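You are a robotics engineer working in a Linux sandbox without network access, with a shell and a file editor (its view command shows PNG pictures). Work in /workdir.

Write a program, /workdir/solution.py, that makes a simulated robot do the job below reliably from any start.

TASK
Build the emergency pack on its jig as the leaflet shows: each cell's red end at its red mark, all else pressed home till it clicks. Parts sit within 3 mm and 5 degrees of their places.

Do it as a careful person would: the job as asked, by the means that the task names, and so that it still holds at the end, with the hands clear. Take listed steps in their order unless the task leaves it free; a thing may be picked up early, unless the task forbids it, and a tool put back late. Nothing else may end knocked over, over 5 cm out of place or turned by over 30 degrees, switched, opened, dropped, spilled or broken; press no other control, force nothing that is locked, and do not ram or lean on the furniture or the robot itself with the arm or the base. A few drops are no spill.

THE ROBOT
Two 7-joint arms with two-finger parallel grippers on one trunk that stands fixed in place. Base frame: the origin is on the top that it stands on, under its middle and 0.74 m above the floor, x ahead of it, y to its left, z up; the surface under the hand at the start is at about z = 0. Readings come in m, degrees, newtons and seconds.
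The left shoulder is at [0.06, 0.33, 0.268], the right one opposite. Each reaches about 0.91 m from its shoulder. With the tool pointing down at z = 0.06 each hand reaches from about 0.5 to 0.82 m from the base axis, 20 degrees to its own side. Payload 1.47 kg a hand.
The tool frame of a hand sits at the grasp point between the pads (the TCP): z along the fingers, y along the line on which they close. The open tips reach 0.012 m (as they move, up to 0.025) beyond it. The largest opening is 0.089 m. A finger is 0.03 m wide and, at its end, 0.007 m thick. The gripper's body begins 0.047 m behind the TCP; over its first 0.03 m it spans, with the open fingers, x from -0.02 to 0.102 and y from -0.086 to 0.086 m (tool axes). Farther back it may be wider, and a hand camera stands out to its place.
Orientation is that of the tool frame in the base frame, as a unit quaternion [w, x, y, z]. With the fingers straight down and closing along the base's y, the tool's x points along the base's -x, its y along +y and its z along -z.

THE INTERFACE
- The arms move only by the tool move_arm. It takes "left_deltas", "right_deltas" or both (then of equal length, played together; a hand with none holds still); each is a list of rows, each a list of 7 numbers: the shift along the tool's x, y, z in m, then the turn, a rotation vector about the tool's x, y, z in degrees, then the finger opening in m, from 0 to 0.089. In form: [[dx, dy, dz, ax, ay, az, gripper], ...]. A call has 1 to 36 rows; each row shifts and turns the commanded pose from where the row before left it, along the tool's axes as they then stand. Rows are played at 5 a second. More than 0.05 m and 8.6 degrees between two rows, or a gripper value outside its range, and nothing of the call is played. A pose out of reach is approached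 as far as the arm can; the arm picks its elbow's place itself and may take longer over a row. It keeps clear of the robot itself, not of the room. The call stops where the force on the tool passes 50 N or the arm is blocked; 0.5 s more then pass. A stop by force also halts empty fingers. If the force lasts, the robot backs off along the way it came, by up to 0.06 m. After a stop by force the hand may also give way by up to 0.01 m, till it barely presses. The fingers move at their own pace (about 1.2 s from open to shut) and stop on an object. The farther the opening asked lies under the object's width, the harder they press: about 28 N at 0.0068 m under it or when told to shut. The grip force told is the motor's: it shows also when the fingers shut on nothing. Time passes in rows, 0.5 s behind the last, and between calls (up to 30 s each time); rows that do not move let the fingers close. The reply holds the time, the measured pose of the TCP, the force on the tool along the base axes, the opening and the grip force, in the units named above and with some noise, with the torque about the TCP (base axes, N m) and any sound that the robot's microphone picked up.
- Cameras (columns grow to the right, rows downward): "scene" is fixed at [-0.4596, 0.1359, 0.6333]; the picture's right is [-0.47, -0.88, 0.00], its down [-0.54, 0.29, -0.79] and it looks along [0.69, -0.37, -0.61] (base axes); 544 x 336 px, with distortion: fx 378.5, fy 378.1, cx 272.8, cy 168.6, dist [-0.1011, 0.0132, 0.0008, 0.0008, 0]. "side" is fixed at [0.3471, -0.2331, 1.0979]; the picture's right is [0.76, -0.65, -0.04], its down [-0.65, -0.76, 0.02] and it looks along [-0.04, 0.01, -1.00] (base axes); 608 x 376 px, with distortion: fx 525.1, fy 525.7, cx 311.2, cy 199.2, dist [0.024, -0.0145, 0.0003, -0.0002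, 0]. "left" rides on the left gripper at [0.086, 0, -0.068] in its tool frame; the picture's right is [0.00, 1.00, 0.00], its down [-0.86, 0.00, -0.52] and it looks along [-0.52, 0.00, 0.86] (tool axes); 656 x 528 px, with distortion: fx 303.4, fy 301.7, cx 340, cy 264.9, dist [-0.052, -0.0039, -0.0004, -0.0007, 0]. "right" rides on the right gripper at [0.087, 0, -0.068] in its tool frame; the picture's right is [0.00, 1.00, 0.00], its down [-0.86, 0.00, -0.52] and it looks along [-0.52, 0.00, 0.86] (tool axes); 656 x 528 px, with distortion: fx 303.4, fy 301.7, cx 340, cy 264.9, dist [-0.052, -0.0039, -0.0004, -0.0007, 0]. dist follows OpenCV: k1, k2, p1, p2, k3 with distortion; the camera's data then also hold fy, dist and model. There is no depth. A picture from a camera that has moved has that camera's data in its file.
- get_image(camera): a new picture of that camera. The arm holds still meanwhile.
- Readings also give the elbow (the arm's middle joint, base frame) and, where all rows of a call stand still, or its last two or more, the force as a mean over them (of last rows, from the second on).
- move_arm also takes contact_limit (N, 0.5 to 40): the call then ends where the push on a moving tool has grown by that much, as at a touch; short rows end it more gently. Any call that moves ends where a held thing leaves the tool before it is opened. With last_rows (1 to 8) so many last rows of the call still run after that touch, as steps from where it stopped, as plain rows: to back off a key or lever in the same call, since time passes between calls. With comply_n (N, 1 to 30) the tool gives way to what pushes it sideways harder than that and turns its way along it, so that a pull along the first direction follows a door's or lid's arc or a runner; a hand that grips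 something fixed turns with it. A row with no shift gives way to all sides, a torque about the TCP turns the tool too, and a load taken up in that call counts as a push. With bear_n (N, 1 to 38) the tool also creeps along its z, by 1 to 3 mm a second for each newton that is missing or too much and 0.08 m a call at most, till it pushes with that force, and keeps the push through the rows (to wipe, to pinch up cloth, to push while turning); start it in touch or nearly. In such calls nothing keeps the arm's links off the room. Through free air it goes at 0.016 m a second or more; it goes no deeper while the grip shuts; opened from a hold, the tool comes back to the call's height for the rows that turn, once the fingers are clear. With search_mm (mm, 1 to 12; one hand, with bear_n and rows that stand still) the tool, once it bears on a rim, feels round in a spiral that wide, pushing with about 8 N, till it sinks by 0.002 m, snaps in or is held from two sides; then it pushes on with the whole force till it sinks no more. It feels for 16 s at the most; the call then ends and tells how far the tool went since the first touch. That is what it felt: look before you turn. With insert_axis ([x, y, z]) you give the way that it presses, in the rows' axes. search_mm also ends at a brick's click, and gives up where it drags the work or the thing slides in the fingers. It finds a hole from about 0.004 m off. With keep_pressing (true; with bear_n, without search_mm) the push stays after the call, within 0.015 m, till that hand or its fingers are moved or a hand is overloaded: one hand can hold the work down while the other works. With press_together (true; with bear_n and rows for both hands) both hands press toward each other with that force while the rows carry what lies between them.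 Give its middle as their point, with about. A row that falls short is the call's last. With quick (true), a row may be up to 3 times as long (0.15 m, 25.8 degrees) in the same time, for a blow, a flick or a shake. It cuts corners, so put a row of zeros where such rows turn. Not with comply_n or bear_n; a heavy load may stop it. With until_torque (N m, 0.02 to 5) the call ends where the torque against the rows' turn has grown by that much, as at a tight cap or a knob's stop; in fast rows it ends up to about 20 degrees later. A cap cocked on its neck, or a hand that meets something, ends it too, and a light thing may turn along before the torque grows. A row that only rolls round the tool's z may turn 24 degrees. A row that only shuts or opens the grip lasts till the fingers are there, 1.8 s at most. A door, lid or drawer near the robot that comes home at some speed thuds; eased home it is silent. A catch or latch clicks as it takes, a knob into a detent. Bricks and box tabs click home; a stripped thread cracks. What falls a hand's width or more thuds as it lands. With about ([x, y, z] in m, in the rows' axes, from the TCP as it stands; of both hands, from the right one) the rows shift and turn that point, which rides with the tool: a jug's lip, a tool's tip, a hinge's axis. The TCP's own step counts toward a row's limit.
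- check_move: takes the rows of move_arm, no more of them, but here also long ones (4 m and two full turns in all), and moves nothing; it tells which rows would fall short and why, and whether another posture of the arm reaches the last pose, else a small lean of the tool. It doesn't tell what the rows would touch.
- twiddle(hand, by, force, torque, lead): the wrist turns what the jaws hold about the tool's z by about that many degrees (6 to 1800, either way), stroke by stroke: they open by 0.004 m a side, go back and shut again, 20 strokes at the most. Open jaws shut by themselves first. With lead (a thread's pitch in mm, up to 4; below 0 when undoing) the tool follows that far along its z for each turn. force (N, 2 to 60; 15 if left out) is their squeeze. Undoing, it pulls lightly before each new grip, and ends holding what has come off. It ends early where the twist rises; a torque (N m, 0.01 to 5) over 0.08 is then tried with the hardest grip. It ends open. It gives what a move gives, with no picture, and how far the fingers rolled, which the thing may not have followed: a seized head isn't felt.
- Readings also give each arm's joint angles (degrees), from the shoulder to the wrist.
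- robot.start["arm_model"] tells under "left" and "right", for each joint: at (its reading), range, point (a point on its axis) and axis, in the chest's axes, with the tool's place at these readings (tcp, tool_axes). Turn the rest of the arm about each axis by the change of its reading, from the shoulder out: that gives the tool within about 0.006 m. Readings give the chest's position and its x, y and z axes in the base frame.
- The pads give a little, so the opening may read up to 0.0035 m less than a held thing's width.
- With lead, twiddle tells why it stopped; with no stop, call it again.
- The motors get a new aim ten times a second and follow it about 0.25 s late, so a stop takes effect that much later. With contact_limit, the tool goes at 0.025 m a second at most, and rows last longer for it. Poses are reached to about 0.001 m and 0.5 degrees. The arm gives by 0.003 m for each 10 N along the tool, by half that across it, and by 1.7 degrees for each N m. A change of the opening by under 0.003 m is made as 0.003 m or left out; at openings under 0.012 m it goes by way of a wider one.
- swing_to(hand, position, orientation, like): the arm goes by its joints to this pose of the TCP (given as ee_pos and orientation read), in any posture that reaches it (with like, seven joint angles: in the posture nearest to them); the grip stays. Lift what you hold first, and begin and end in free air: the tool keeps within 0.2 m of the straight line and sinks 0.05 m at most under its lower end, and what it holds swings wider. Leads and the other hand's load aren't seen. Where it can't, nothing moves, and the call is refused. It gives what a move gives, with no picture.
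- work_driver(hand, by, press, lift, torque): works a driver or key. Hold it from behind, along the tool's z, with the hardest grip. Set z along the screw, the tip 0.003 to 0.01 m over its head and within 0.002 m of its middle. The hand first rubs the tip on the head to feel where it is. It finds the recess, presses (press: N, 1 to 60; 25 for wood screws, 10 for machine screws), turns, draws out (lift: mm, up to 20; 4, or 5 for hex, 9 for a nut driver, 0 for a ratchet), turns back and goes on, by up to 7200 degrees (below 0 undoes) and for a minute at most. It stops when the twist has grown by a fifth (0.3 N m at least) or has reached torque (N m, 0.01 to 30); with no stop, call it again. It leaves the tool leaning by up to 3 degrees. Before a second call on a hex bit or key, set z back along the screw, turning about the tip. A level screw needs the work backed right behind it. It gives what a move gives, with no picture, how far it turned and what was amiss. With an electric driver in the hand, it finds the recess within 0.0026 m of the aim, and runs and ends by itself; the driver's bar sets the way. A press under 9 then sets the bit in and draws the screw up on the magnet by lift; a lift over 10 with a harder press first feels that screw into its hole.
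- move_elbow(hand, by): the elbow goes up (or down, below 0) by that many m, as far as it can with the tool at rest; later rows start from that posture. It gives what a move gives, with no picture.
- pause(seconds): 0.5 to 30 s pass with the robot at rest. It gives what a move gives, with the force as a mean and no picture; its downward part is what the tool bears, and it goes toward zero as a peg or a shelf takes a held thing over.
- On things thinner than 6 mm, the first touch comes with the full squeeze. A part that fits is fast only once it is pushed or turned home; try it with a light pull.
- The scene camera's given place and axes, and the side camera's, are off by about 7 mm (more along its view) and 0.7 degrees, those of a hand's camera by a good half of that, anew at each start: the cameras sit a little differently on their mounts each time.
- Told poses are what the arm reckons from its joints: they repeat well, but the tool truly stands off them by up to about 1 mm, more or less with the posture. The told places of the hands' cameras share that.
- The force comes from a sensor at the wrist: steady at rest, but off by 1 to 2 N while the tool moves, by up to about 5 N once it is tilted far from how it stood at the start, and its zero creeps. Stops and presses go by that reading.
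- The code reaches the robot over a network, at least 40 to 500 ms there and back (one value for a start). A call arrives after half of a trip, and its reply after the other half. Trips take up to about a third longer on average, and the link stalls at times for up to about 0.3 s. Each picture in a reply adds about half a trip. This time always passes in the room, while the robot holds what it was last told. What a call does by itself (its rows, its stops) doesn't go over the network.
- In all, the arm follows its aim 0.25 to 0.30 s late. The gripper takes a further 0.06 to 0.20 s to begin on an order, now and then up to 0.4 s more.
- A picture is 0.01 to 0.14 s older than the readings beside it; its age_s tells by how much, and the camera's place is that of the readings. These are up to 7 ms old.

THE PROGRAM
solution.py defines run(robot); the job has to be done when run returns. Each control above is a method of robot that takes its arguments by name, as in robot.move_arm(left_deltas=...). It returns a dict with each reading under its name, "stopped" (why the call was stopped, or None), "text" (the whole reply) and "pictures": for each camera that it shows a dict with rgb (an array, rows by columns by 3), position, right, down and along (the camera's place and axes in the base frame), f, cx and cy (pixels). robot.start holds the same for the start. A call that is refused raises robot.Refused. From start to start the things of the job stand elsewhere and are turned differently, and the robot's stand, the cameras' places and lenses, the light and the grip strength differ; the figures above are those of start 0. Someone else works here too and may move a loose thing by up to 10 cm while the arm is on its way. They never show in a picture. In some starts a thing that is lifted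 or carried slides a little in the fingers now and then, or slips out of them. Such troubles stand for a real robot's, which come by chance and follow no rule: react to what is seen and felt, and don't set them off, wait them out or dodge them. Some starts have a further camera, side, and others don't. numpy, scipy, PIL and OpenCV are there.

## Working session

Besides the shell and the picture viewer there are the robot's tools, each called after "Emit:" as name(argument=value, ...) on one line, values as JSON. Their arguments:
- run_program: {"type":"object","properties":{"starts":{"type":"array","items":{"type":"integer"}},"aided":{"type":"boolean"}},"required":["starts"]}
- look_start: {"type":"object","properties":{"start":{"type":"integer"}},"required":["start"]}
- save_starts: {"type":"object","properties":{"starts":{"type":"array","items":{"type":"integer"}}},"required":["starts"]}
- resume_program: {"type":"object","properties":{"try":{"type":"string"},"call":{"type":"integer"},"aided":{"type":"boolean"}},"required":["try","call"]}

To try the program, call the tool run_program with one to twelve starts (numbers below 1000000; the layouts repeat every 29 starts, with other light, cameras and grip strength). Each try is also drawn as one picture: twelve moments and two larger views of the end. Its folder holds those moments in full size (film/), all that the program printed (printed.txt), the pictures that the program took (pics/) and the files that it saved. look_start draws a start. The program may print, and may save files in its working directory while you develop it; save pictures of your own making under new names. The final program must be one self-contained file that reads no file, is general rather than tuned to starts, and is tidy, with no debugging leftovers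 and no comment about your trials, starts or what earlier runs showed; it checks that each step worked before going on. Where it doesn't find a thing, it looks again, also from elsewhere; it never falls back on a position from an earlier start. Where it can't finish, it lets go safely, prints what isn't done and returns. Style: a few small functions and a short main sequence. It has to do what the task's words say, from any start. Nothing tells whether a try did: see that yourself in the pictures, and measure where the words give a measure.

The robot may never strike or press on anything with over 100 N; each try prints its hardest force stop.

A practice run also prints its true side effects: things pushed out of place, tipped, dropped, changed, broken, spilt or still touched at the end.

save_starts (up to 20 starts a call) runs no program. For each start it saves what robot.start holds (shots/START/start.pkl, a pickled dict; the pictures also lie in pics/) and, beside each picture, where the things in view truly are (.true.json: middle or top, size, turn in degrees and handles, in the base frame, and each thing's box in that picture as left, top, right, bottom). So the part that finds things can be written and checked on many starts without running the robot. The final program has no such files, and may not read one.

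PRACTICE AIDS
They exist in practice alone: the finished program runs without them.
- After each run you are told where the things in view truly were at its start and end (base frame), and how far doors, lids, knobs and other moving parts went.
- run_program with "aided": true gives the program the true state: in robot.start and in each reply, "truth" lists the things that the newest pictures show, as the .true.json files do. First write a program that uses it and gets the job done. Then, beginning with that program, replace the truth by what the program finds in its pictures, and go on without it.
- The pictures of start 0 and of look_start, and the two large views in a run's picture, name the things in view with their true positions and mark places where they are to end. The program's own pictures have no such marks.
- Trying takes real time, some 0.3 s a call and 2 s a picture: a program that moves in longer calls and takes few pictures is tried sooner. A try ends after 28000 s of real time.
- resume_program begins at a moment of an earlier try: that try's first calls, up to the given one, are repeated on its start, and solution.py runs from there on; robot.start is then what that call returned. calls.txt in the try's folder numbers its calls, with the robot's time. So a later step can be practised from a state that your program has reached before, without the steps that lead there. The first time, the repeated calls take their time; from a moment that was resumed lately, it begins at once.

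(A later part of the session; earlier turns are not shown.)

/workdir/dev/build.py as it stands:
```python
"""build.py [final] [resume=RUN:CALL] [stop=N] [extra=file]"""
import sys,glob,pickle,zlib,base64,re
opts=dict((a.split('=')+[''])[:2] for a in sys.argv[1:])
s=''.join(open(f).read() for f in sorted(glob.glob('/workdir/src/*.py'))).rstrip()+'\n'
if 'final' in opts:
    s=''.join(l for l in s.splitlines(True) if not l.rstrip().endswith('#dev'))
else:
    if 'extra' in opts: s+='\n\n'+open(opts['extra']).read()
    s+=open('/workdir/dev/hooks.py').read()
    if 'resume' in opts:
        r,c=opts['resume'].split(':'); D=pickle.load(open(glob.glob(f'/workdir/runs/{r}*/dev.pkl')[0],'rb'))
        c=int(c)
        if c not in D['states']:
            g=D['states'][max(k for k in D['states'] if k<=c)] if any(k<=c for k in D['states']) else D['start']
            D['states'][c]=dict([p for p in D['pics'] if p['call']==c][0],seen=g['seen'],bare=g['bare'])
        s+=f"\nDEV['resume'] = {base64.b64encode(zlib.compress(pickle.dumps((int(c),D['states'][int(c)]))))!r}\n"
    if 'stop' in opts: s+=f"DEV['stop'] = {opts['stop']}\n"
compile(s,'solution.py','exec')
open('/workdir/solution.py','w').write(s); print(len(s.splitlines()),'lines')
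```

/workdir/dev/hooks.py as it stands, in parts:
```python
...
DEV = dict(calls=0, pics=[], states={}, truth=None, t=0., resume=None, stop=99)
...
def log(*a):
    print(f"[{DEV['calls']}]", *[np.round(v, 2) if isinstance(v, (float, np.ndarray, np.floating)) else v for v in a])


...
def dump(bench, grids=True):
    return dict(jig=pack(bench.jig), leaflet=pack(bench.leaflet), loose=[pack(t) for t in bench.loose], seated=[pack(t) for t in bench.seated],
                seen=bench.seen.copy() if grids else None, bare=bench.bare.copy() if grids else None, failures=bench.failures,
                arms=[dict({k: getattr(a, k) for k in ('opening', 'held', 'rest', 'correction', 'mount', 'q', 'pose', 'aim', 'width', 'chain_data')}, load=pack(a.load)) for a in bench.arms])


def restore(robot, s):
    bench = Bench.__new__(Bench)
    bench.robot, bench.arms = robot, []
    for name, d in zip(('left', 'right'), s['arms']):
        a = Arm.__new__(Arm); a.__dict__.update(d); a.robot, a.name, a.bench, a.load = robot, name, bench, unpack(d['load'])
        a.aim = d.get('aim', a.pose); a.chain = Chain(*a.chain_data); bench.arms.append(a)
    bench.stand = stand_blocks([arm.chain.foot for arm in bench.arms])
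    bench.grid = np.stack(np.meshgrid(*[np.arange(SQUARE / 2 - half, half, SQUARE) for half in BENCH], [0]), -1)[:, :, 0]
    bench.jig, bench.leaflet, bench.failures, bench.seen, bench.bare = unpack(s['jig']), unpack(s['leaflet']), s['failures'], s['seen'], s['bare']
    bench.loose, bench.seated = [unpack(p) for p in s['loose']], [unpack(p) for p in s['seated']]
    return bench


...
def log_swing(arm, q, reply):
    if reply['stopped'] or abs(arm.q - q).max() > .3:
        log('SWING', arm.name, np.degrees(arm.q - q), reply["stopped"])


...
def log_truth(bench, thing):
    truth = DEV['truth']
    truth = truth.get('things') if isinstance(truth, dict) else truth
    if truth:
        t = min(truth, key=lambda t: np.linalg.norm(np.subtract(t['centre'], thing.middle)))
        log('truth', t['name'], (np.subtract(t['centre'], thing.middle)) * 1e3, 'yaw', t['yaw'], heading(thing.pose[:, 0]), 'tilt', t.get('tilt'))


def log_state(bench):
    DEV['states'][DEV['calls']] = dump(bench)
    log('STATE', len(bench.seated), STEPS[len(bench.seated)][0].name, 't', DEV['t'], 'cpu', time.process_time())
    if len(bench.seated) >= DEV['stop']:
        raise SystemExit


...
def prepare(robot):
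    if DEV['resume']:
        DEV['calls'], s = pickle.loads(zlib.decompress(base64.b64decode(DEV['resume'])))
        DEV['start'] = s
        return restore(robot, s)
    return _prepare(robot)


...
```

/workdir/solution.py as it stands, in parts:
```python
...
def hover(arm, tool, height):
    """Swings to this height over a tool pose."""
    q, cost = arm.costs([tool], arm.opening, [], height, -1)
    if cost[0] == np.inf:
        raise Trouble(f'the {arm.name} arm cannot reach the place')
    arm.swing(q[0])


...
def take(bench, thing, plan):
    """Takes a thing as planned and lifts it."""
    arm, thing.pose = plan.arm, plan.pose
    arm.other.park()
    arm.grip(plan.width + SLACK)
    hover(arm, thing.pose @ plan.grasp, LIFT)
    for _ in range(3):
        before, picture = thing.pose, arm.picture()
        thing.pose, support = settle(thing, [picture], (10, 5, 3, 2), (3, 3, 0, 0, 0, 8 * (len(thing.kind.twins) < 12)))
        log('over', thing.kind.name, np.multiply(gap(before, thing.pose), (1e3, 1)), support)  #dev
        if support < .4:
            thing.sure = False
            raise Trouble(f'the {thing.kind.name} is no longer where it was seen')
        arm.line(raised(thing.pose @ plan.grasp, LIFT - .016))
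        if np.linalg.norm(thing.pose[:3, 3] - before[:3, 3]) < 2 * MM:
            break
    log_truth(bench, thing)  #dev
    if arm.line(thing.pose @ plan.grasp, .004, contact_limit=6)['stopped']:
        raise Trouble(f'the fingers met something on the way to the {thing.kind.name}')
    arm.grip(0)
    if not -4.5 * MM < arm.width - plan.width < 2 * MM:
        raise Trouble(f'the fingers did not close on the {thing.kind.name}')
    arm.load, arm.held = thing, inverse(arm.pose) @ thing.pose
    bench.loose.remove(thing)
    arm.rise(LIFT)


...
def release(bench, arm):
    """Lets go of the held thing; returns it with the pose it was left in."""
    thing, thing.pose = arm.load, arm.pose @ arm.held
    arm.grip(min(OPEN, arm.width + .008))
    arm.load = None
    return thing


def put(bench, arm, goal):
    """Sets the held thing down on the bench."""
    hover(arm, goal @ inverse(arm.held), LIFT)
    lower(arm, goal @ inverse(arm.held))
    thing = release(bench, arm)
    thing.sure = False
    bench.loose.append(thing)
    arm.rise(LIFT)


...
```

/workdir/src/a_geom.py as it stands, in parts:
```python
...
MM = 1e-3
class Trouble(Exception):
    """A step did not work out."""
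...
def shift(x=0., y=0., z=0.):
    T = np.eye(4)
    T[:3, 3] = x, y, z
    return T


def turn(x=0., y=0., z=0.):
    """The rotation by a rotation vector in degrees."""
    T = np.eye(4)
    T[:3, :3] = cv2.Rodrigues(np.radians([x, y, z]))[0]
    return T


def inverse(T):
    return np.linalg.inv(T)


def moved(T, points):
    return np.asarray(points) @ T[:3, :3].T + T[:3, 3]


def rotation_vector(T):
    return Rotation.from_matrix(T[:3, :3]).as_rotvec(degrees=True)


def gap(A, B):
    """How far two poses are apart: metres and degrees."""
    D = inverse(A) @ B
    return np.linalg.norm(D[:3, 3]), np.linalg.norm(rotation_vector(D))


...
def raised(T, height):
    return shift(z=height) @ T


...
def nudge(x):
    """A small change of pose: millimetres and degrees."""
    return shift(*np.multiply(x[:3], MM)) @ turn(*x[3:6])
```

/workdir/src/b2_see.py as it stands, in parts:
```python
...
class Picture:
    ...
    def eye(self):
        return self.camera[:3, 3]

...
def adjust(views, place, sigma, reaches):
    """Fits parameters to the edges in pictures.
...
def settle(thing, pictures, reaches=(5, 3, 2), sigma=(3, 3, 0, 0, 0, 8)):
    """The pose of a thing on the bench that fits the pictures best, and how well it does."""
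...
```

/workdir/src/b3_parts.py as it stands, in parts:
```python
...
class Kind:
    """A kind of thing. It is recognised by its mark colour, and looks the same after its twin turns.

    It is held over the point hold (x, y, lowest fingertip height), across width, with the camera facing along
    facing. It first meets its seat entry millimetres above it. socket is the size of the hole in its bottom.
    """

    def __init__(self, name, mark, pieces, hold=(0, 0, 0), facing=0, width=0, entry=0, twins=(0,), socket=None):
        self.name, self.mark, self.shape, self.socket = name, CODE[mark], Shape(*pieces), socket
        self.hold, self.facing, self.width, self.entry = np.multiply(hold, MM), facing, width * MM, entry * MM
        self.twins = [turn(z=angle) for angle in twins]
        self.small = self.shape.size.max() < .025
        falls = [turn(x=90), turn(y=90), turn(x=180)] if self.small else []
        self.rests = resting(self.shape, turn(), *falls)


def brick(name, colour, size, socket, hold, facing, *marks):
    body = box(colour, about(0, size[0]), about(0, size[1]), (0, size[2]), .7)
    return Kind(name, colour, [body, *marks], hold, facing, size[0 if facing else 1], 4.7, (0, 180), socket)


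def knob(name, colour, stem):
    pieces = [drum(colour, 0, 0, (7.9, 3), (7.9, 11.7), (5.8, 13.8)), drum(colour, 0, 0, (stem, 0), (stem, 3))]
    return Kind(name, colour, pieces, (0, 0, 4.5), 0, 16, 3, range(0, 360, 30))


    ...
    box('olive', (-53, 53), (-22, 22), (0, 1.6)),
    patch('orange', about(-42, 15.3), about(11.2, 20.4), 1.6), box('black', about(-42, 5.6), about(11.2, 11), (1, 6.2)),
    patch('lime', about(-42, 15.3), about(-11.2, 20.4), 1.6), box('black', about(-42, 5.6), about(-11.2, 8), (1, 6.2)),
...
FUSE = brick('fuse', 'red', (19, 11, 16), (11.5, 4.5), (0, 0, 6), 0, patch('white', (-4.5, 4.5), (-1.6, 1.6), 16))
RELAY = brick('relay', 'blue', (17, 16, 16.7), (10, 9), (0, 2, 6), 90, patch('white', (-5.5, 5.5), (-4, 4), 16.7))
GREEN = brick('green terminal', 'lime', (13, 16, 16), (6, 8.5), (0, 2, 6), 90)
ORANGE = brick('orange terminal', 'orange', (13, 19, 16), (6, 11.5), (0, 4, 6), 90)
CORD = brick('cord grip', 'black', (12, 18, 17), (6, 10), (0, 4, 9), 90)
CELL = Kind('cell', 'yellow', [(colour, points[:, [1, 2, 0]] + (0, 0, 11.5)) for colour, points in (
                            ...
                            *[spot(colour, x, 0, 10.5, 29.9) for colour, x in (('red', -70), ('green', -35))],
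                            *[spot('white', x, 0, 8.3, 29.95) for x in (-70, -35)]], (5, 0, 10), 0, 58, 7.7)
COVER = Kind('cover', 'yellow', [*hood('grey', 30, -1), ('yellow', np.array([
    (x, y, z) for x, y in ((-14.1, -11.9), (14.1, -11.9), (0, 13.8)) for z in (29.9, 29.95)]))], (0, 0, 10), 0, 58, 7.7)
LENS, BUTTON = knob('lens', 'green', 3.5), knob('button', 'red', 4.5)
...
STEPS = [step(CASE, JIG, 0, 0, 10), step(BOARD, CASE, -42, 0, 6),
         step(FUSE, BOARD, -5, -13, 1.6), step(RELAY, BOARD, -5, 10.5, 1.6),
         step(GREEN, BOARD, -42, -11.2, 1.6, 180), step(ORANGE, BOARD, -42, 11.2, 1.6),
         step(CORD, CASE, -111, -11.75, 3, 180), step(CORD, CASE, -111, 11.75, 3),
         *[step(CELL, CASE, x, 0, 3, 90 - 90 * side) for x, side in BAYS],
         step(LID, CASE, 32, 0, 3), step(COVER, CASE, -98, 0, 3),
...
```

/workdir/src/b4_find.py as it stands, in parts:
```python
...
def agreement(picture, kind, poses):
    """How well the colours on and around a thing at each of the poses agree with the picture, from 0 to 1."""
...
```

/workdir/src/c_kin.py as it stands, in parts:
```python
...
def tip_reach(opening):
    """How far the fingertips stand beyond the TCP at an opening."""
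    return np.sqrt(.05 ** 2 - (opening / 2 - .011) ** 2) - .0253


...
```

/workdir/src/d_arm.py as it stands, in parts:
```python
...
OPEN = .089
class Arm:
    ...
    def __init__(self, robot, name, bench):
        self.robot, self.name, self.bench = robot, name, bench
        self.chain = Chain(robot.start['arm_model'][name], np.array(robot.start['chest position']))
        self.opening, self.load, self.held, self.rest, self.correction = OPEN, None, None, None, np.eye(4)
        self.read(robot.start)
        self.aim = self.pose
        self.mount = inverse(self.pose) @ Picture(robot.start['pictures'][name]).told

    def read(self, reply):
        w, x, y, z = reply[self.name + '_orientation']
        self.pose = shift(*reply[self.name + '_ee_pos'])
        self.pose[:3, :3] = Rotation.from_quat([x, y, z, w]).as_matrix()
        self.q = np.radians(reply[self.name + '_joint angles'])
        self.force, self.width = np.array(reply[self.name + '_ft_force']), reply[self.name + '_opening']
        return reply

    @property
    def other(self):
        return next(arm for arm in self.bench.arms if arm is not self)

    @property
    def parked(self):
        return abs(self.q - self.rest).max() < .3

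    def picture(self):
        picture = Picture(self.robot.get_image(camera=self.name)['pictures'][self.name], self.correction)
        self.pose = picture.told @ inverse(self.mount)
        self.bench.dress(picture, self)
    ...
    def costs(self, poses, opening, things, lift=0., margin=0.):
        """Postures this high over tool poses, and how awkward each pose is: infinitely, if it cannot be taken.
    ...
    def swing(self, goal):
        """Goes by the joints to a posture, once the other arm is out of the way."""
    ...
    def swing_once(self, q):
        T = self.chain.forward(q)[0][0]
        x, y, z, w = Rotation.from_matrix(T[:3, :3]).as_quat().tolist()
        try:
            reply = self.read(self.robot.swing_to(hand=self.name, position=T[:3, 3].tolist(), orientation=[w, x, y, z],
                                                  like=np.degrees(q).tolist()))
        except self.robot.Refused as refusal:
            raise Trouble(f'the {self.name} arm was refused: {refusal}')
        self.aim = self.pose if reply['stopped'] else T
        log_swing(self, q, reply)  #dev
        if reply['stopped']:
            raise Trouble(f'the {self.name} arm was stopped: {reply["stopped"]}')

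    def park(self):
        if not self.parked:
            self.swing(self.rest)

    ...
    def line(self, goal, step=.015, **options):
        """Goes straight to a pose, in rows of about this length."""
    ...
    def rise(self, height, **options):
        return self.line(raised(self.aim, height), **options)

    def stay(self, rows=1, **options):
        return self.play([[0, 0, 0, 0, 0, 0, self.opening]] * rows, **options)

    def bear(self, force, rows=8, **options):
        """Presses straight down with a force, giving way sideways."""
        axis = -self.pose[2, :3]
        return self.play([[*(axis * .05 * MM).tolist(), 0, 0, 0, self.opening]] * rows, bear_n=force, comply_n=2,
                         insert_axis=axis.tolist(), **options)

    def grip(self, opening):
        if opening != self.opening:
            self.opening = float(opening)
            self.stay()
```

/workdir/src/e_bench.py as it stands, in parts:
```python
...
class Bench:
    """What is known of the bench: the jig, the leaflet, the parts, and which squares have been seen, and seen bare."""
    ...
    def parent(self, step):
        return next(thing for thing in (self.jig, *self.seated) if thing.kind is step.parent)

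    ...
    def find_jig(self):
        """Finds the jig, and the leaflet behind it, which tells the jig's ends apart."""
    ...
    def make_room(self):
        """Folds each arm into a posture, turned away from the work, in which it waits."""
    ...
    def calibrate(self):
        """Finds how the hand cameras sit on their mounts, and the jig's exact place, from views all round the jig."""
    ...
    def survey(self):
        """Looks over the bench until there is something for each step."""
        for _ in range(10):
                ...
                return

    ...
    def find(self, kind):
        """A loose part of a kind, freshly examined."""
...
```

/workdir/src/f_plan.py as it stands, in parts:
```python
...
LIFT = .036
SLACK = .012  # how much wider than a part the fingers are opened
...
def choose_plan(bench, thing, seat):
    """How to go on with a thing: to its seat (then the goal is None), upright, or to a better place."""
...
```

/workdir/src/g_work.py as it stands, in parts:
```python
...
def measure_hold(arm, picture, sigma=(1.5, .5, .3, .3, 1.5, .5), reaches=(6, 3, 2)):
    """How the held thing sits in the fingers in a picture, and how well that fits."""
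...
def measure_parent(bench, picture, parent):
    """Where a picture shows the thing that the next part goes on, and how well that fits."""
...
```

Emit:
resume_program(try="014_start15", call=101, aided=true)

```text
start 15: the program ran to its end; ended at 215 s after 14 calls; force stops 0; side effects: ep board is still touched; picture: runs/016_start15/film.png
truly, at the start (base frame, m): white pack case middle [0.228, 0.219, 0.008], turned 64.0 degrees; charger board middle [0.416, 0.363, 0.01], turned -123.0 degrees; yellow cell middle [0.237, -0.09, 0.015], turned -95.0 degrees; yellow cell middle [0.232, -0.138, 0.015], turned -95.0 degrees; yellow cell middle [0.228, -0.186, 0.015], turned -95.0 degrees; blue relay middle [0.439, 0.502, 0.009], turned 10.0 degrees; red fuse middle [0.439, 0.063, 0.006], turned 175.0 degrees; orange mains terminal middle [0.439, 0.545, 0.007], turned -109.0 degrees; green lamp terminal middle [0.322, 0.422, 0.007], turned -143.0 degrees; cord grip middle [0.475, 0.203, 0.006], turned 65.0 degrees; cord grip middle [0.491, 0.284, 0.006], turned -13.0 degrees; long pack lid middle [0.425, -0.186, 0.015], turned -76.0 degrees; grey terminal cover middle [0.383, -0.341, 0.015], turned -139.0 degrees; red test button middle [0.174, 0.003, 0.007], turned -29.0 degrees; green charge lens middle [0.488, 0.103, 0.007], turned -65.0 degrees; emergency pack leaflet middle [0.622, 0.142, 0.133], turned -95.0 degrees
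truly, at the end (base frame, m): white pack case middle [0.365, 0.11, 0.018], turned -95.0 degrees; charger board middle [0.367, 0.153, 0.037], turned -96.0 degrees; yellow cell middle [0.237, -0.09, 0.015], turned -95.0 degrees; yellow cell middle [0.232, -0.138, 0.015], turned -95.0 degrees; yellow cell middle [0.228, -0.186, 0.015], turned -95.0 degrees; blue relay middle [0.439, 0.502, 0.009], turned 10.0 degrees; red fuse middle [0.439, 0.063, 0.006], turned 175.0 degrees; orange mains terminal middle [0.439, 0.545, 0.007], turned -109.0 degrees; green lamp terminal middle [0.322, 0.422, 0.007], turned -143.0 degrees; cord grip middle [0.475, 0.203, 0.006], turned 65.0 degrees; cord grip middle [0.491, 0.284, 0.006], turned -13.0 degrees; long pack lid middle [0.425, -0.186, 0.015], turned -76.0 degrees; grey terminal cover middle [0.383, -0.341, 0.015], turned -139.0 degrees; red test button middle [0.174, 0.003, 0.007], turned -29.0 degrees; green charge lens middle [0.488, 0.103, 0.007], turned -65.0 degrees; emergency pack leaflet middle [0.622, 0.142, 0.133], turned -95.0 degrees
[102] hold [ 0.01 -0.04 -0.    0.14  0.1   0.03] 0.83
[102] parent [-0.57 -0.15 -0.4   0.01  0.05  0.   -0.15 -0.36 -0.02  0.    0.   -0.06] 0.89
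[103]     l 1 [1.55 0.14 1.53]  z 58.1 e [ 0.6 -0.2 -0.4] F [-0.2  0.1 -0.5] w 20.0 27.6 
[104]     l 12 [ 0.09 -0.02 11.  ] {'contact_limit': 3} z 55.6 e [ 0.3  0.1 -8.9] F [0.2 0.  0.7] w 20.0 27.2 stopped in row 6 (left hand): touch
[104] PROBE 0 0 [-0.3   0.01  6.86]
[105]     l 1 [-0.02  0.   -2.09]  z 57.7 e [ 0.3 -0.  -0. ] F [ 0.2  0.1 -0.5] w 20.0 28.0 
[106]     l 1 [-1.36 -0.13  0.01]  z 57.6 e [0.5 0.2 0.1] F [ 0.3  0.  -0.5] w 20.0 27.5 
[107]     l 12 [ 0.09 -0.02 11.  ] {'contact_limit': 3} z 49.2 e [-0.1  0.5 -2.5] F [-0.2  0.1  0.3] w 20.0 28.2 stopped in row 12 (left hand): touch
[107] PROBE 1 0 [1.13 0.57 0.5 ]
[109]     l 8 [0.  0.  0.4] {'bear_n': 6} z 49.0 e [-0.1  0.4 -0.2] F [0.2 0.1 3.6] w 20.0 28.2 
[109] press 6 [1.33 1.   0.2 ]
[110]     l 8 [ 0.01 -0.    0.4 ] {'bear_n': 12} z 48.9 e [-0.2  0.1 -0.3] F [-0.9 -0.7 11.4] w 20.0 27.6 
[110] press 12 [1.48 1.16 0.13]
[111]     l 8 [ 0.  -0.   0.4] {'bear_n': 24} z 48.8 e [-0.1 -0.1 -0.3] F [-2.   1.4 23.9] w 20.0 28.0 
[111] press 24 [1.53 1.4  0.08]
[112]     l 8 [ 0.  -0.   0.4] {'bear_n': 2} z 49.4 e [ 0.5 -2.  -1. ] F [ 0.8 -1.8  2.4] w 20.0 27.7 
[114]     l 6 [  0.08   0.27 -12.  ]  z 60.1 e [ 0.7 -1.4  1.3] F [ 0.   0.1 -0.8] w 20.0 28.1 
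[115] END t 214.0 cpu 1.07
```

```bash
cd /workdir; cat > dev/x1.py <<'E'
def run(robot):
    bench = prepare(robot)
    arm = next(a for a in bench.arms if a.load)
    step = STEPS[len(bench.seated)]
    picture = arm.picture()
    arm.held, held = measure_hold(arm, picture)
    pose, seen = measure_parent(bench, picture, bench.parent(step))
    def where(): return (inverse(pose @ step.seat) @ arm.pose @ arm.held)[:3, 3] * 1e3
    for dx, dy in ((0, 0), (1, 0), (2, 0), (-1, 0), (-2, 0), (0, 1), (0, 2), (0, -1), (0, -2)):
        tool = pose @ step.seat @ shift(dx * MM, dy * MM) @ inverse(arm.held)
        arm.line(raised(tool, 8.5 * MM), .004)
        arm.line(raised(tool, 2 * MM), .0007, contact_limit=4)
        log('PROBE', dx, dy, where())
        arm.line(raised(arm.aim, 9 * MM + tool[2, 3] - arm.aim[2, 3]), .004)
    tool = pose @ step.seat @ shift(1.5 * MM, -2 * MM) @ inverse(arm.held)
    arm.line(raised(tool, 8.5 * MM), .004)
    arm.line(raised(tool, 2 * MM), .0007, contact_limit=4)
    log('PROBE', where())
    r = arm.stay(4, bear_n=10, search_mm=4, insert_axis=(-arm.pose[2, :3]).tolist())
    print(r['text'], r.keys())
    log('SEARCH', where(), DEV['t'])
    arm.picture()
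    for force in (15, 25, 37):
        r = arm.bear(force)
        log('press', force, where())
        if 'snap' in r['text']:
            print(r['text'], {k: v for k, v in r.items() if k not in ('text', 'truth', 'pictures')})
            break
    arm.bear(2)
    arm.picture()
E
python3 dev/build.py resume=015:162 extra=dev/x1.py
```

```text
1677 lines
```

Emit:
resume_program(try="015_start15", call=162, aided=true)

```text
start 15: the program ran to its end; ended at 363 s after 36 calls; force stops 0; side effects: ep fuse is still touched; picture: runs/017_start15/film.png
truly, at the start (base frame, m): white pack case middle [0.228, 0.219, 0.008], turned 64.0 degrees; charger board middle [0.416, 0.363, 0.01], turned -123.0 degrees; yellow cell middle [0.237, -0.09, 0.015], turned -95.0 degrees; yellow cell middle [0.232, -0.138, 0.015], turned -95.0 degrees; yellow cell middle [0.228, -0.186, 0.015], turned -95.0 degrees; blue relay middle [0.439, 0.502, 0.009], turned 10.0 degrees; red fuse middle [0.439, 0.063, 0.006], turned 175.0 degrees; orange mains terminal middle [0.439, 0.545, 0.007], turned -109.0 degrees; green lamp terminal middle [0.322, 0.422, 0.007], turned -143.0 degrees; cord grip middle [0.475, 0.203, 0.006], turned 65.0 degrees; cord grip middle [0.491, 0.284, 0.006], turned -13.0 degrees; long pack lid middle [0.425, -0.186, 0.015], turned -76.0 degrees; grey terminal cover middle [0.383, -0.341, 0.015], turned -139.0 degrees; red test button middle [0.174, 0.003, 0.007], turned -29.0 degrees; green charge lens middle [0.488, 0.103, 0.007], turned -65.0 degrees; emergency pack leaflet middle [0.622, 0.142, 0.133], turned -95.0 degrees
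truly, at the end (base frame, m): white pack case middle [0.365, 0.11, 0.018], turned -95.0 degrees; charger board middle [0.368, 0.152, 0.026], turned -95.0 degrees; yellow cell middle [0.237, -0.09, 0.015], turned -95.0 degrees; yellow cell middle [0.232, -0.138, 0.015], turned -95.0 degrees; yellow cell middle [0.228, -0.186, 0.015], turned -95.0 degrees; blue relay middle [0.439, 0.502, 0.009], turned 10.0 degrees; red fuse middle [0.356, 0.158, 0.026], turned 84.0 degrees; orange mains terminal middle [0.439, 0.545, 0.007], turned -109.0 degrees; green lamp terminal middle [0.322, 0.422, 0.007], turned -143.0 degrees; cord grip middle [0.475, 0.203, 0.006], turned 65.0 degrees; cord grip middle [0.491, 0.284, 0.006], turned -13.0 degrees; long pack lid middle [0.425, -0.186, 0.015], turned -76.0 degrees; grey terminal cover middle [0.383, -0.341, 0.015], turned -139.0 degrees; red test button middle [0.174, 0.003, 0.007], turned -29.0 degrees; green charge lens middle [0.488, 0.103, 0.007], turned -65.0 degrees; emergency pack leaflet middle [0.622, 0.142, 0.133], turned -95.0 degrees
int angles', 'right_elbow', "left joints allow a turn about the tool's z of", 'the left tool went since the first touch', 'chest position', 'chest axes', 'stopped in row 4 (left hand)', 'truth', 'pictures'])
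[193] SEARCH [-0.07 -0.35  5.16] 354.0
[195]     l 8 [ 0.  -0.   0.4] {'bear_n': 15} z 51.1 e [-0.2  1.5  1.4] F [-1.1  2.  14.9] w 10.8 27.7 
[195] press 15 [0.26 1.36 3.36]
[196]     l 8 [ 0.01 -0.01  0.4 ] {'bear_n': 25} z 48.2 e [-0.3  0.1  2.5] F [-2.8  0.1 25.3] w 10.8 27.9 heard: snap
[196] press 25 [0.25 1.52 0.46]
time_s: 359.6
left_ee_pos: [0.3571, 0.1584, 0.0482]
left_orientation: [0.009, 0.745, 0.667, 0.006]
left_ft_force: [-2.8, 0.1, 25.3]
left_mean force: [-2.85, 1.07, 22.75]
left_moment: [0.1, 0.15, 0.0]
left_opening: 0.0108
left_grasp_force: 27.9
left_joint angles: [26.1, -2.9, 4.0, 155.9, -0.1, 25.8, 113.9]
left_elbow: [0.0919, 0.3099, 0.5631]
right_ee_pos: [0.4103, -0.3603, 0.4135]
right_orientation: [0.001, 0.999, -0.045, 0.0]
right_ft_force: [0.7, -0.2, 0.1]
right_mean force: [0.62, -0.23, 0.15]
right_moment: [0.03, 0.1, 0.0]
right_opening: 0.0888
right_grasp_force: 0.0
right_joint angles: [-4.3, -21.9, -0.5, 108.0, -0.2, 94.0, 0.5]
right_elbow: [0.0001, -0.326, 0.559]
left joints allow a turn about the tool's z of: [290.0, -60.0]
chest position: [-0.0002, 0.0001, 0.2679]
chest axes: [[1.0, 0.0, 0.0003], [0.0, 1.0, 0.0001], [-0.0003, -0.0001, 1.0]]
heard: snap {'stopped': None, 'time_s': 359.6, 'left_ee_pos': [0.3571, 0.1584, 0.0482], 'left_orientation': [0.009, 0.745, 0.667, 0.006], 'left_ft_force': [-2.8, 0.1, 25.3], 'left_mean force': [-2.85, 1.07, 22.75], 'left_moment': [0.1, 0.15, 0.0], 'left_opening': 0.0108, 'left_grasp_force': 27.9, 'left_joint angles': [26.1, -2.9, 4.0, 155.9, -0.1, 25.8, 113.9], 'left_elbow': [0.0919, 0.3099, 0.5631], 'right_ee_pos': [0.4103, -0.3603, 0.4135], 'right_orientation': [0.001, 0.999, -0.045, 0.0], 'right_ft_force': [0.7, -0.2, 0.1], 'right_mean force': [0.62, -0.23, 0.15], 'right_moment': [0.03, 0.1, 0.0], 'right_opening':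 0.0888, 'right_grasp_force': 0.0, 'right_joint angles': [-4.3, -21.9, -0.5, 108.0, -0.2, 94.0, 0.5], 'right_elbow': [0.0001, -0.326, 0.559], "left joints allow a turn about the tool's z of": [290.0, -60.0], 'chest position': [-0.0002, 0.0001, 0.2679], 'chest axes': [[1.0, 0.0, 0.0003], [0.0, 1.0, 0.0001], [-0.0003, -0.0001, 1.0]], 'heard': 'snap'}
[197]     l 8 [ 0.   -0.01  0.4 ] {'bear_n': 2} z 48.4 e [ 0.5 -2.2 -0.6] F [1.8 0.4 2.4] w 10.8 27.9 
[198] END t 362.1 cpu 0.98
```

```bash
cd /workdir; grep -a "PROBE\|search\|since\|stopped in row 4\|parent\|hold" runs/017_start15/printed.txt | cut -c1-520
```

```text
[163] hold [-0.25 -0.13  0.01  0.01 -0.44 -0.07] 0.73
[163] parent [ 0.71 -0.32 -0.04 -0.   -0.06 -0.12 -0.98 -0.79  0.02  0.    0.   -0.02] 0.75
[165] PROBE 0 0 [0.73 0.04 7.76]
[168] PROBE 1 0 [0.76 0.31 6.26]
[171] PROBE 2 0 [1.65 0.39 6.16]
[174] PROBE -1 0 [-0.42 -0.    6.56]
[177] PROBE -2 0 [-2.72 -0.12  6.56]
[180] PROBE 0 1 [0.55 0.39 6.46]
[183] PROBE 0 2 [-0.67  2.68  6.36]
[186] PROBE 0 -1 [ 1.06 -0.67  6.66]
[189] PROBE 0 -2 [-0.62 -2.01  6.46]
[192] PROBE [ 1.21 -2.63  6.56]
[193]     l 4 [0. 0. 0.] {'bear_n': 10, 'search_mm': 4} z 52.9 e [1.9 2.1 1.4] F [ 0.1 -0.3  1. ] w 10.8 27.5 the left tool went since the first touch: [0.0014, 0.0025, -0.0013] | stopped in row 4 (left hand): it sank and bears again, or is held from two sides; the commanded pose is now the measured one
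the left tool went since the first touch: [0.0014, 0.0025, -0.0013]
stopped in row 4 (left hand): it sank and bears again, or is held from two sides; the commanded pose is now the measured one dict_keys(['stopped', 'text', 'time_s', 'left_ee_pos', 'left_orientation', 'left_ft_force', 'left_mean force', 'left_moment', 'left_opening', 'left_grasp_force', 'left_joint angles', 'left_elbow', 'right_ee_pos', 'right_orientation', 'right_ft_force', 'right_mean force', 'right_moment', 'right_opening', 'right_grasp_force', 'right_joint angles', 'right_elbow', "left joints allow a turn about 
```

```bash
cd /workdir; cat > src/g_work.py <<'E'
# ---------------------------------------------------------------- taking and putting

def hover(arm, tool, height):
    """Swings to this height over a tool pose."""
    q, cost = arm.costs([tool], arm.opening, [], height, -1)
    if cost[0] == np.inf:
        raise Trouble(f'the {arm.name} arm cannot reach the place')
    arm.swing(q[0])


def take(bench, thing, plan):
    """Takes a thing as planned and lifts it."""
    arm, thing.pose = plan.arm, plan.pose
    arm.other.park()
    arm.grip(plan.width + SLACK)
    hover(arm, thing.pose @ plan.grasp, LIFT)
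    thing.sure = False
    for _ in range(3):
        before, picture = thing.pose, arm.picture()
        pose, support = settle(thing, [picture], (10, 5, 3, 2), (3, 3, 0, 0, 0, 8 * (len(thing.kind.twins) < 12)))
        log('over', thing.kind.name, np.multiply(gap(before, pose), (1e3, 1)), support, agreement(picture, thing.kind, pose))  #dev
        if support < .4:
            raise Trouble(f'the {thing.kind.name} is no longer where it was seen')
        thing.pose = pose
        arm.line(raised(pose @ plan.grasp, LIFT - .012))
        if gap(before, pose)[0] < 2.5 * MM:
            break
    log_truth(bench, thing)  #dev
    if arm.line(thing.pose @ plan.grasp, .004, contact_limit=6)['stopped']:
        raise Trouble(f'the fingers met something on the way to the {thing.kind.name}')
    arm.grip(0)
    if not -4.5 * MM < arm.width - plan.width < 2 * MM:
        arm.grip(plan.width + SLACK)
        raise Trouble(f'the fingers did not close on the {thing.kind.name}')
    arm.load, arm.held, arm.holding = thing, inverse(arm.pose) @ thing.pose, arm.width
    bench.loose.remove(thing)
    arm.rise(LIFT)


def release(arm, slack):
    """Lets go of the held thing; returns it with the pose it was left in."""
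    thing, arm.load = arm.load, None
    thing.pose = arm.pose @ arm.held
    arm.grip(arm.width + slack)
    return thing


def put(bench, arm, goal):
    """Sets the held thing down on the bench."""
    tool = goal @ inverse(arm.held)
    hover(arm, tool, LIFT)
    if not arm.line(raised(tool, 3 * MM), .004, contact_limit=6)['stopped']:
        arm.line(raised(tool, -2 * MM), .0007, contact_limit=4)
    bench.loose.append(release(arm, .008))
    arm.rise(LIFT)


def clear_hands(bench):
    """Brings the hands up into free air, and puts what they hold back where it was taken."""
    for arm in bench.arms:
        if arm.pose[2, 3] < .09:
            arm.rise(.1 - arm.pose[2, 3], contact_limit=15)
        if arm.load:
            put(bench, arm, arm.load.pose)


# ---------------------------------------------------------------- seating

def measure_hold(arm, picture):
    """How the held thing sits in the fingers; it may have slid."""
    tool, around, fits = inverse(arm.mount @ arm.correction), shift(z=tip_reach(arm.width) - .006), []

    def held(x):
        return around @ nudge(x) @ inverse(around) @ arm.held

    for sigma, reaches in (((1.5, .5, .3, .3, 1.5, .5), (6, 3, 2)), ((4, .5, 4, .3, 6, .5), (24, 12, 6, 3, 2))):
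        x, support = adjust([(picture, arm.load)], lambda x: [tool @ held(x)], sigma, reaches)
        log('hold', x, support)  #dev
        fits.append((support - .08 * len(fits), held(x)))
    support, pose = max(fits, key=lambda fit: fit[0])
    if support < .25:
        raise Trouble(f'the {arm.load.kind.name} is not in the fingers as it should be')
    return pose


def measure_parent(bench, pictures, parent):
    """Where the pictures show the thing that the next part goes on; it has a little play on the jig."""
    things = list({bench.jig: 0, parent: 0})
    views = list(itertools.product(pictures, things))

    def pose(thing, x):
        return bench.jig.pose @ nudge(x) @ inverse(bench.jig.pose) @ thing.pose @ nudge(x[6:] * (thing is not bench.jig))

    x, support = adjust(views, lambda x: [inverse(picture.camera) @ pose(thing, x) for picture, thing in views],
                        (.7, .7, .6, .15, .15, .3, .5, .5, .1, 0, 0, .3), (6, 3, 2))
    log('parent', x, support)  #dev
    return pose(parent, x)


def line_up(bench, arm, step):
    """Brings the held part just over its seat; returns the pose of the tool with the part home."""
    parent, pictures = bench.parent(step), []
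    tool = parent.pose @ step.seat @ inverse(arm.held)
    top = max(moved(thing.pose, thing.kind.shape.corners)[:, 2].max() for thing in (bench.jig, *bench.seated))
    height = top + .012 - (parent.pose @ step.seat)[2, 3]
    hover(arm, tool, height)
    for _ in range(3):
        pictures.append(arm.picture())
        before, arm.held = tool, measure_hold(arm, pictures[-1])
        tool = measure_parent(bench, pictures, parent) @ step.seat @ inverse(arm.held)
        arm.line(raised(tool, height))
        if np.less(gap(before, tool), (2.5 * MM, 2)).all():
            break
    arm.line(raised(tool, step.kind.entry + 2 * MM), .004, contact_limit=5)
    log('aim', (inverse(tool) @ arm.pose)[:3, 3] * 1e3, rotation_vector(inverse(tool) @ arm.pose))  #dev
    return tool


def engage(arm, tool, kind):
    """Goes down with the held part, feeling for its seat if it lands on a rim."""
    arm.line(raised(tool, -2 * MM), .001, contact_limit=3)
    log('touch', (inverse(tool) @ arm.pose)[:3, 3] * 1e3)  #dev
    if arm.above(tool) > 1.5 * MM:
        arm.stay(4, bear_n=12, search_mm=3, insert_axis=(-arm.pose[2, :3]).tolist())
        log('search', (inverse(tool) @ arm.pose)[:3, 3] * 1e3, rotation_vector(inverse(tool) @ arm.pose))  #dev


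def press(arm, tool, forces):
    """Presses harder and harder until there is a click, or the tool is past where the part would be home."""
    for force in forces:
        if not arm.clicked and arm.above(tool) > -1.5 * MM:
            arm.bear(force)
            log('press', force, (inverse(tool) @ arm.pose)[:3, 3] * 1e3, rotation_vector(inverse(tool) @ arm.pose))  #dev
    arm.bear(2)


def press_on_top(arm, tool, kind):
    """Presses a part that is only partly home with the shut fingertips, which cannot slip along it."""
    top = raised(tool, kind.shape.high[2] - kind.hold[2] + tip_reach(0) - tip_reach(kind.width))
    arm.line(raised(top, kind.entry + 4 * MM))
    arm.grip(0)
    arm.line(raised(top, -2 * MM), .001, contact_limit=3)
    press(arm, top, (20, 30, 38))
    if not arm.clicked:
        arm.line(raised(arm.aim, -.02), .002, contact_limit=40)
        arm.bear(2)
    arm.rise(LIFT)


def seat_part(bench, arm, step):
    """Puts the held part into its seat and presses it home."""
    kind, arm.clicked = step.kind, False
    tool = line_up(bench, arm, step)
    engage(arm, tool, kind)
    press(arm, tool, (24, 37) if kind.clicks else (15,))
    if not arm.clicked and arm.above(tool) > (kind.entry - 1.5 * MM if kind.clicks else 2 * MM):
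        raise Trouble(f'the {kind.name} did not go into its seat')
    arm.picture()  #dev
    thing = release(arm, .005)
    arm.rise(LIFT)
    if kind.clicks and not arm.clicked:
        press_on_top(arm, tool, kind)
    thing.pose = bench.parent(step).pose @ step.seat
    bench.seated.append(thing)
    arm.picture()
    log_truth(bench, thing)  #dev


# ---------------------------------------------------------------- the job

def fit_part(bench, step):
    """Finds the part for a step and seats it, standing it up or moving it first where that is needed."""
    bench.failures = 0
    for _ in range(12):
        try:
            clear_hands(bench)
            thing = bench.find(step.kind)
            plan = choose_plan(bench, thing, bench.parent(step).pose @ step.seat)
            log('plan', step.kind.name, plan.arm.name, plan.cost, 'seat' if plan.goal is None else plan.goal[:3, 3])  #dev
            take(bench, thing, plan)
            if plan.goal is None:
                return seat_part(bench, plan.arm, step)
            put(bench, plan.arm, plan.goal)
        except Trouble as trouble:
            print(f'Trying again: {trouble}.')
            bench.failures += 1
            log_failure(bench)  #dev
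    raise Trouble(f'the {step.kind.name} could not be fitted')


def prepare(robot):
    bench = Bench(robot)
    bench.find_jig()
    bench.make_room()
    bench.calibrate()
    bench.survey()
    return bench


def run(robot):
    bench = prepare(robot)
    for step in STEPS[len(bench.seated):]:
        log_state(bench)  #dev
        fit_part(bench, step)
    for arm in bench.arms:
        arm.park()
E
python3 - <<'E'
p='/workdir/src/d_arm.py'; s=open(p).read()
s=s.replace("""        self.opening, self.load, self.held, self.rest, self.correction = OPEN, None, None, None, np.eye(4)
""","""        self.opening, self.rest, self.correction, self.clicked = OPEN, None, np.eye(4), False
        self.load = self.held = self.holding = None
""")
s=s.replace("""        self.force, self.width = np.array(reply[self.name + '_ft_force']), reply[self.name + '_opening']
        return reply
""","""        self.force, self.width = np.array(reply[self.name + '_ft_force']), reply[self.name + '_opening']
        self.clicked |= any(sound in str(reply.get('heard')) for sound in ('snap', 'click'))
        return reply

    def check_load(self):
        if self.load and self.width < self.holding - 4 * MM:
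            thing, self.load = self.load, None
            thing.pose = shift(*(self.pose @ self.held)[:2, 3]) @ thing.kind.rests[0]
            self.bench.loose.append(thing)
            raise Trouble(f'the {thing.kind.name} slipped out of the fingers')

    def above(self, tool):
        return self.pose[2, 3] - tool[2, 3]
""")
s=s.replace("""        except self.robot.Refused as refusal:
            raise Trouble(f'the {self.name} arm was refused: {refusal}')
        self.aim = self.pose if reply['stopped'] else T
        log_swing(self, q, reply)  #dev
""","""        except self.robot.Refused as refusal:
            log('REFUSED', refusal, np.degrees(self.q), np.degrees(q))  #dev
            if abs(q - self.q).max() < .25:
                raise Trouble(f'the {self.name} arm was refused: {refusal}')
            self.swing_once((self.q + q) / 2)
            return self.swing_once(q)
        self.aim = self.pose if reply['stopped'] else T
        log_swing(self, q, reply)  #dev
        self.check_load()
""")
s=s.replace("""            self.aim = self.pose
        return reply

    def line""","""            self.aim = self.pose
        self.check_load()
        return reply

    def line""")
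open(p,'w').write(s)
p='/workdir/src/b3_parts.py'; s=open(p).read()
s=s.replace("""    facing. It first meets its seat entry millimetres above it. socket is the size of the hole in its bottom.
""","""    facing. It first meets its seat entry millimetres above it; a push fit clicks, the others drop in.
    socket is the size of the hole in its bottom.
""")
s=s.replace("entry=0, twins=(0,), socket=None):","entry=0, clicks=False, twins=(0,),\n                 socket=None):")
s=s.replace("self.twins = [turn(z=angle) for angle in twins]","self.clicks, self.twins = clicks, [turn(z=angle) for angle in twins]")
s=s.replace("4.7, (0, 180), socket)","6.4, True, (0, 180), socket)").replace("0, 16, 3, range(0, 360, 30))","0, 16, 6, True, range(0, 360, 30))")
s=s.replace("(5, 0, 10), 0, 58, 7.7)","(5, 0, 10), 0, 58, 8, True)").replace("(0, 0, 10), 0, 58, 7.7)","(0, 0, 10), 0, 58, 8, True)")
s=s.replace("(10, 9), (0, 2, 6), 90","(10, 9), (0, 6, 6), 90").replace("(0, 4, 9), 90)","(0, 4, 10), 90)")
s=s.replace("(1, 6.2))","(1, 7.6))")
open(p,'w').write(s)
p='/workdir/dev/hooks.py'; s=open(p).read()
s=s.replace("'width', 'chain_data')}","'width', 'chain_data', 'holding', 'clicked')}")
s=s.replace("a.aim = d.get('aim', a.pose);","a.aim = d.get('aim', a.pose); a.holding = d.get('holding', a.width); a.clicked = d.get('clicked', False);")
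s=s.replace("def log_state(bench):","""def log_failure(bench):
    DEV['fails'] = DEV.get('fails', 0) + 1
    DEV['states'][DEV['calls']] = dump(bench)
    log('FAILURE', DEV['fails'])
    if DEV['fails'] >= DEV.get('maxfail', 99):
        raise SystemExit


def log_state(bench):""")
open(p,'w').write(s)
p='/workdir/dev/build.py'; s=open(p).read()
s=s.replace("    if 'stop' in opts:","    if 'maxfail' in opts: s+=f\"DEV['maxfail'] = {opts['maxfail']}\\n\"\n    if 'stop' in opts:")
open(p,'w').write(s)
E
cat dev/nolog.py; sed -i 's/log_state/log_failure=log_state/' dev/nolog.py; cat dev/nolog.py; python3 dev/build.py resume=015:227 stop=11 maxfail=3
```

```text
def log(*a): print(*[np.round(v,2) if isinstance(v,(float,np.ndarray)) else v for v in a])
def log_picture(*a): pass
def log_swing(*a): pass
def log_move(*a): pass
def log_things(*a): pass
def log_guesses(*a): pass
def log_truth(*a): pass
def log_state(*a): pass
def log(*a): print(*[np.round(v,2) if isinstance(v,(float,np.ndarray)) else v for v in a])
def log_picture(*a): pass
def log_swing(*a): pass
def log_move(*a): pass
def log_things(*a): pass
def log_guesses(*a): pass
def log_truth(*a): pass
def log_failure=log_state(*a): pass
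1723 lines
```

Emit:
resume_program(try="015_start15", call=227, aided=true)

```text
start 15: the program ran to its end; ended at 1094 s after 348 calls; force stops 1, the hardest at 56 N; side effects: none; picture: runs/018_start15/film.png
truly, at the start (base frame, m): white pack case middle [0.228, 0.219, 0.008], turned 64.0 degrees; charger board middle [0.416, 0.363, 0.01], turned -123.0 degrees; yellow cell middle [0.237, -0.09, 0.015], turned -95.0 degrees; yellow cell middle [0.232, -0.138, 0.015], turned -95.0 degrees; yellow cell middle [0.228, -0.186, 0.015], turned -95.0 degrees; blue relay middle [0.439, 0.502, 0.009], turned 10.0 degrees; red fuse middle [0.439, 0.063, 0.006], turned 175.0 degrees; orange mains terminal middle [0.439, 0.545, 0.007], turned -109.0 degrees; green lamp terminal middle [0.322, 0.422, 0.007], turned -143.0 degrees; cord grip middle [0.475, 0.203, 0.006], turned 65.0 degrees; cord grip middle [0.491, 0.284, 0.006], turned -13.0 degrees; long pack lid middle [0.425, -0.186, 0.015], turned -76.0 degrees; grey terminal cover middle [0.383, -0.341, 0.015], turned -139.0 degrees; red test button middle [0.174, 0.003, 0.007], turned -29.0 degrees; green charge lens middle [0.488, 0.103, 0.007], turned -65.0 degrees; emergency pack leaflet middle [0.622, 0.142, 0.133], turned -95.0 degrees
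truly, at the end (base frame, m): white pack case middle [0.365, 0.11, 0.018], turned -95.0 degrees; charger board middle [0.369, 0.151, 0.026], turned -95.0 degrees; yellow cell middle [0.356, 0.009, 0.025], turned -94.0 degrees; yellow cell middle [0.357, 0.042, 0.026], turned 85.0 degrees; yellow cell middle [0.363, 0.076, 0.025], turned -94.0 degrees; blue relay middle [0.38, 0.155, 0.027], turned 85.0 degrees; red fuse middle [0.356, 0.158, 0.026], turned 84.0 degrees; orange mains terminal middle [0.384, 0.192, 0.027], turned 83.0 degrees; green lamp terminal middle [0.361, 0.194, 0.026], turned 85.0 degrees; cord grip middle [0.363, 0.222, 0.023], turned 85.0 degrees; cord grip middle [0.387, 0.219, 0.023], turned 85.0 degrees; long pack lid middle [0.425, -0.186, 0.015], turned -76.0 degrees; grey terminal cover middle [0.383, -0.341, 0.015], turned -139.0 degrees; red test button middle [0.174, 0.003, 0.007], turned -29.0 degrees; green charge lens middle [0.488, 0.103, 0.007], turned -65.0 degrees; emergency pack leaflet middle [0.622, 0.142, 0.133], turned -95.0 degrees
left 0.35 seat
[551]     l 1 [0. 0. 0.]  z 46.7 e [-0.1  0.5  0.3] F [ 0.   0.  -0.2] w 54.8 0.0 stops so far: 1, the hardest at 56 N
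[555] over cell [0.85 0.21] 0.79 [0.89]
[556]     l 1 [-3.25 -0.81 11.55]  z 59.7 e [ 0.5  0.2 -0.3] F [-0.4  0.6 -0.6] w 54.8 0.1 stops so far: 1, the hardest at 56 N
[556] truth yellow cell [ 0.14 -0.53  0.05] yaw -95.0 -95.07 tilt 10
[557]     l 7 [-6.21 -0.   23.18] {'contact_limit': 6} z 34.8 e [0.6 0.1 0.7] F [0.2 0.3 0.2] w 54.8 0.0 stops so far: 1, the hardest at 56 N
[558]     l 1 [0. 0. 0.]  z 35.5 e [ 0.7  0.2 -0. ] F [-0.4  0.6  0.1] w 42.8 27.3 stops so far: 1, the hardest at 56 N
[559]     l 3 [  9.32   0.   -34.77]  z 71.1 e [-0.3  0.3  0.1] F [ 0.   0.4 -0.7] w 42.8 27.4 stops so far: 1, the hardest at 56 N
[561] hold [ 0.31  0.26  0.23 -0.04  0.07  0.08] 0.75
[561] hold [ 0.03  0.21  0.64 -0.09 -1.91  0.19] 0.77
[561] parent [-0.36  0.42 -0.27 -0.01  0.   -0.22 -1.53  0.41  0.02  0.    0.   -0.34] 0.76
[562]     l 1 [-2.18 -0.08  0.02]  z 80.1 e [0.6 0.4 0.4] F [ 0.2  0.1 -0.6] w 42.8 27.2 stops so far: 1, the hardest at 56 N
[563]     l 5 [ 0.01 -0.01 19.95] {'contact_limit': 5} z 60.1 e [1.1 0.1 0.5] F [-0.1  0.2 -0.2] w 42.8 26.6 stops so far: 1, the hardest at 56 N
[563] aim [  1.06   0.11 -14.54] [-0.15 -0.13  0.18]
[564]     l 18 [ 0.01 -0.01 17.  ] {'contact_limit': 3} z 47.3 e [ 1.1 -0.4 -3.7] F [ 1.  -0.7 -1.9] w 42.8 27.5 stops so far: 1, the hardest at 56 N | stopped in row 17 (left hand): touch
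[564] touch [ 1.12 -0.4  -1.74]
[565]     l 4 [0. 0. 0.] {'bear_n': 12, 'search_mm': 3} z 46.4 e [ 1.  -0.9  0.9] F [-2.3  3.9  9.5] w 42.8 27.3 the left tool went since the first touch: [0.0003, -0.0007, 0.0] | stops so far: 1, the hardest at 56 N
[565] search [ 2.13 -1.31 -0.84] [-0.1  -0.7  -1.04]
[566]     l 8 [ 0.01 -0.    0.4 ] {'bear_n': 15} z 46.4 e [-0.1 -0.1 -0.4] F [-2.1  3.1 15.3] w 42.8 26.7 stops so far: 1, the hardest at 56 N
[566] press 15 [ 2.02 -1.4  -0.84] [-0.08 -0.38 -0.87]
[567]     l 8 [ 0.  -0.   0.4] {'bear_n': 2} z 46.1 e [-1.4  1.3 -0.1] F [ 1.7 -1.5  1. ] w 42.8 27.2 stops so far: 1, the hardest at 56 N
[569]     l 1 [0. 0. 0.]  z 44.9 e [-1.   1.6  1.2] F [-0.9  0.   1.4] w 48.0 0.1 stops so far: 1, the hardest at 56 N
[570]     l 3 [ -0.1    0.11 -36.  ]  z 80.9 e [-0.8  0.8  1.2] F [ 0.   0.3 -0.1] w 48.0 0.1 stops so far: 1, the hardest at 56 N
[571] truth yellow cell [0.42 1.42 0.5 ] yaw -94.0 -95.27 tilt 5
[571] STATE 11 lid t 1093.0 cpu 24.02
[571] END t 1093.0 cpu 24.02
```

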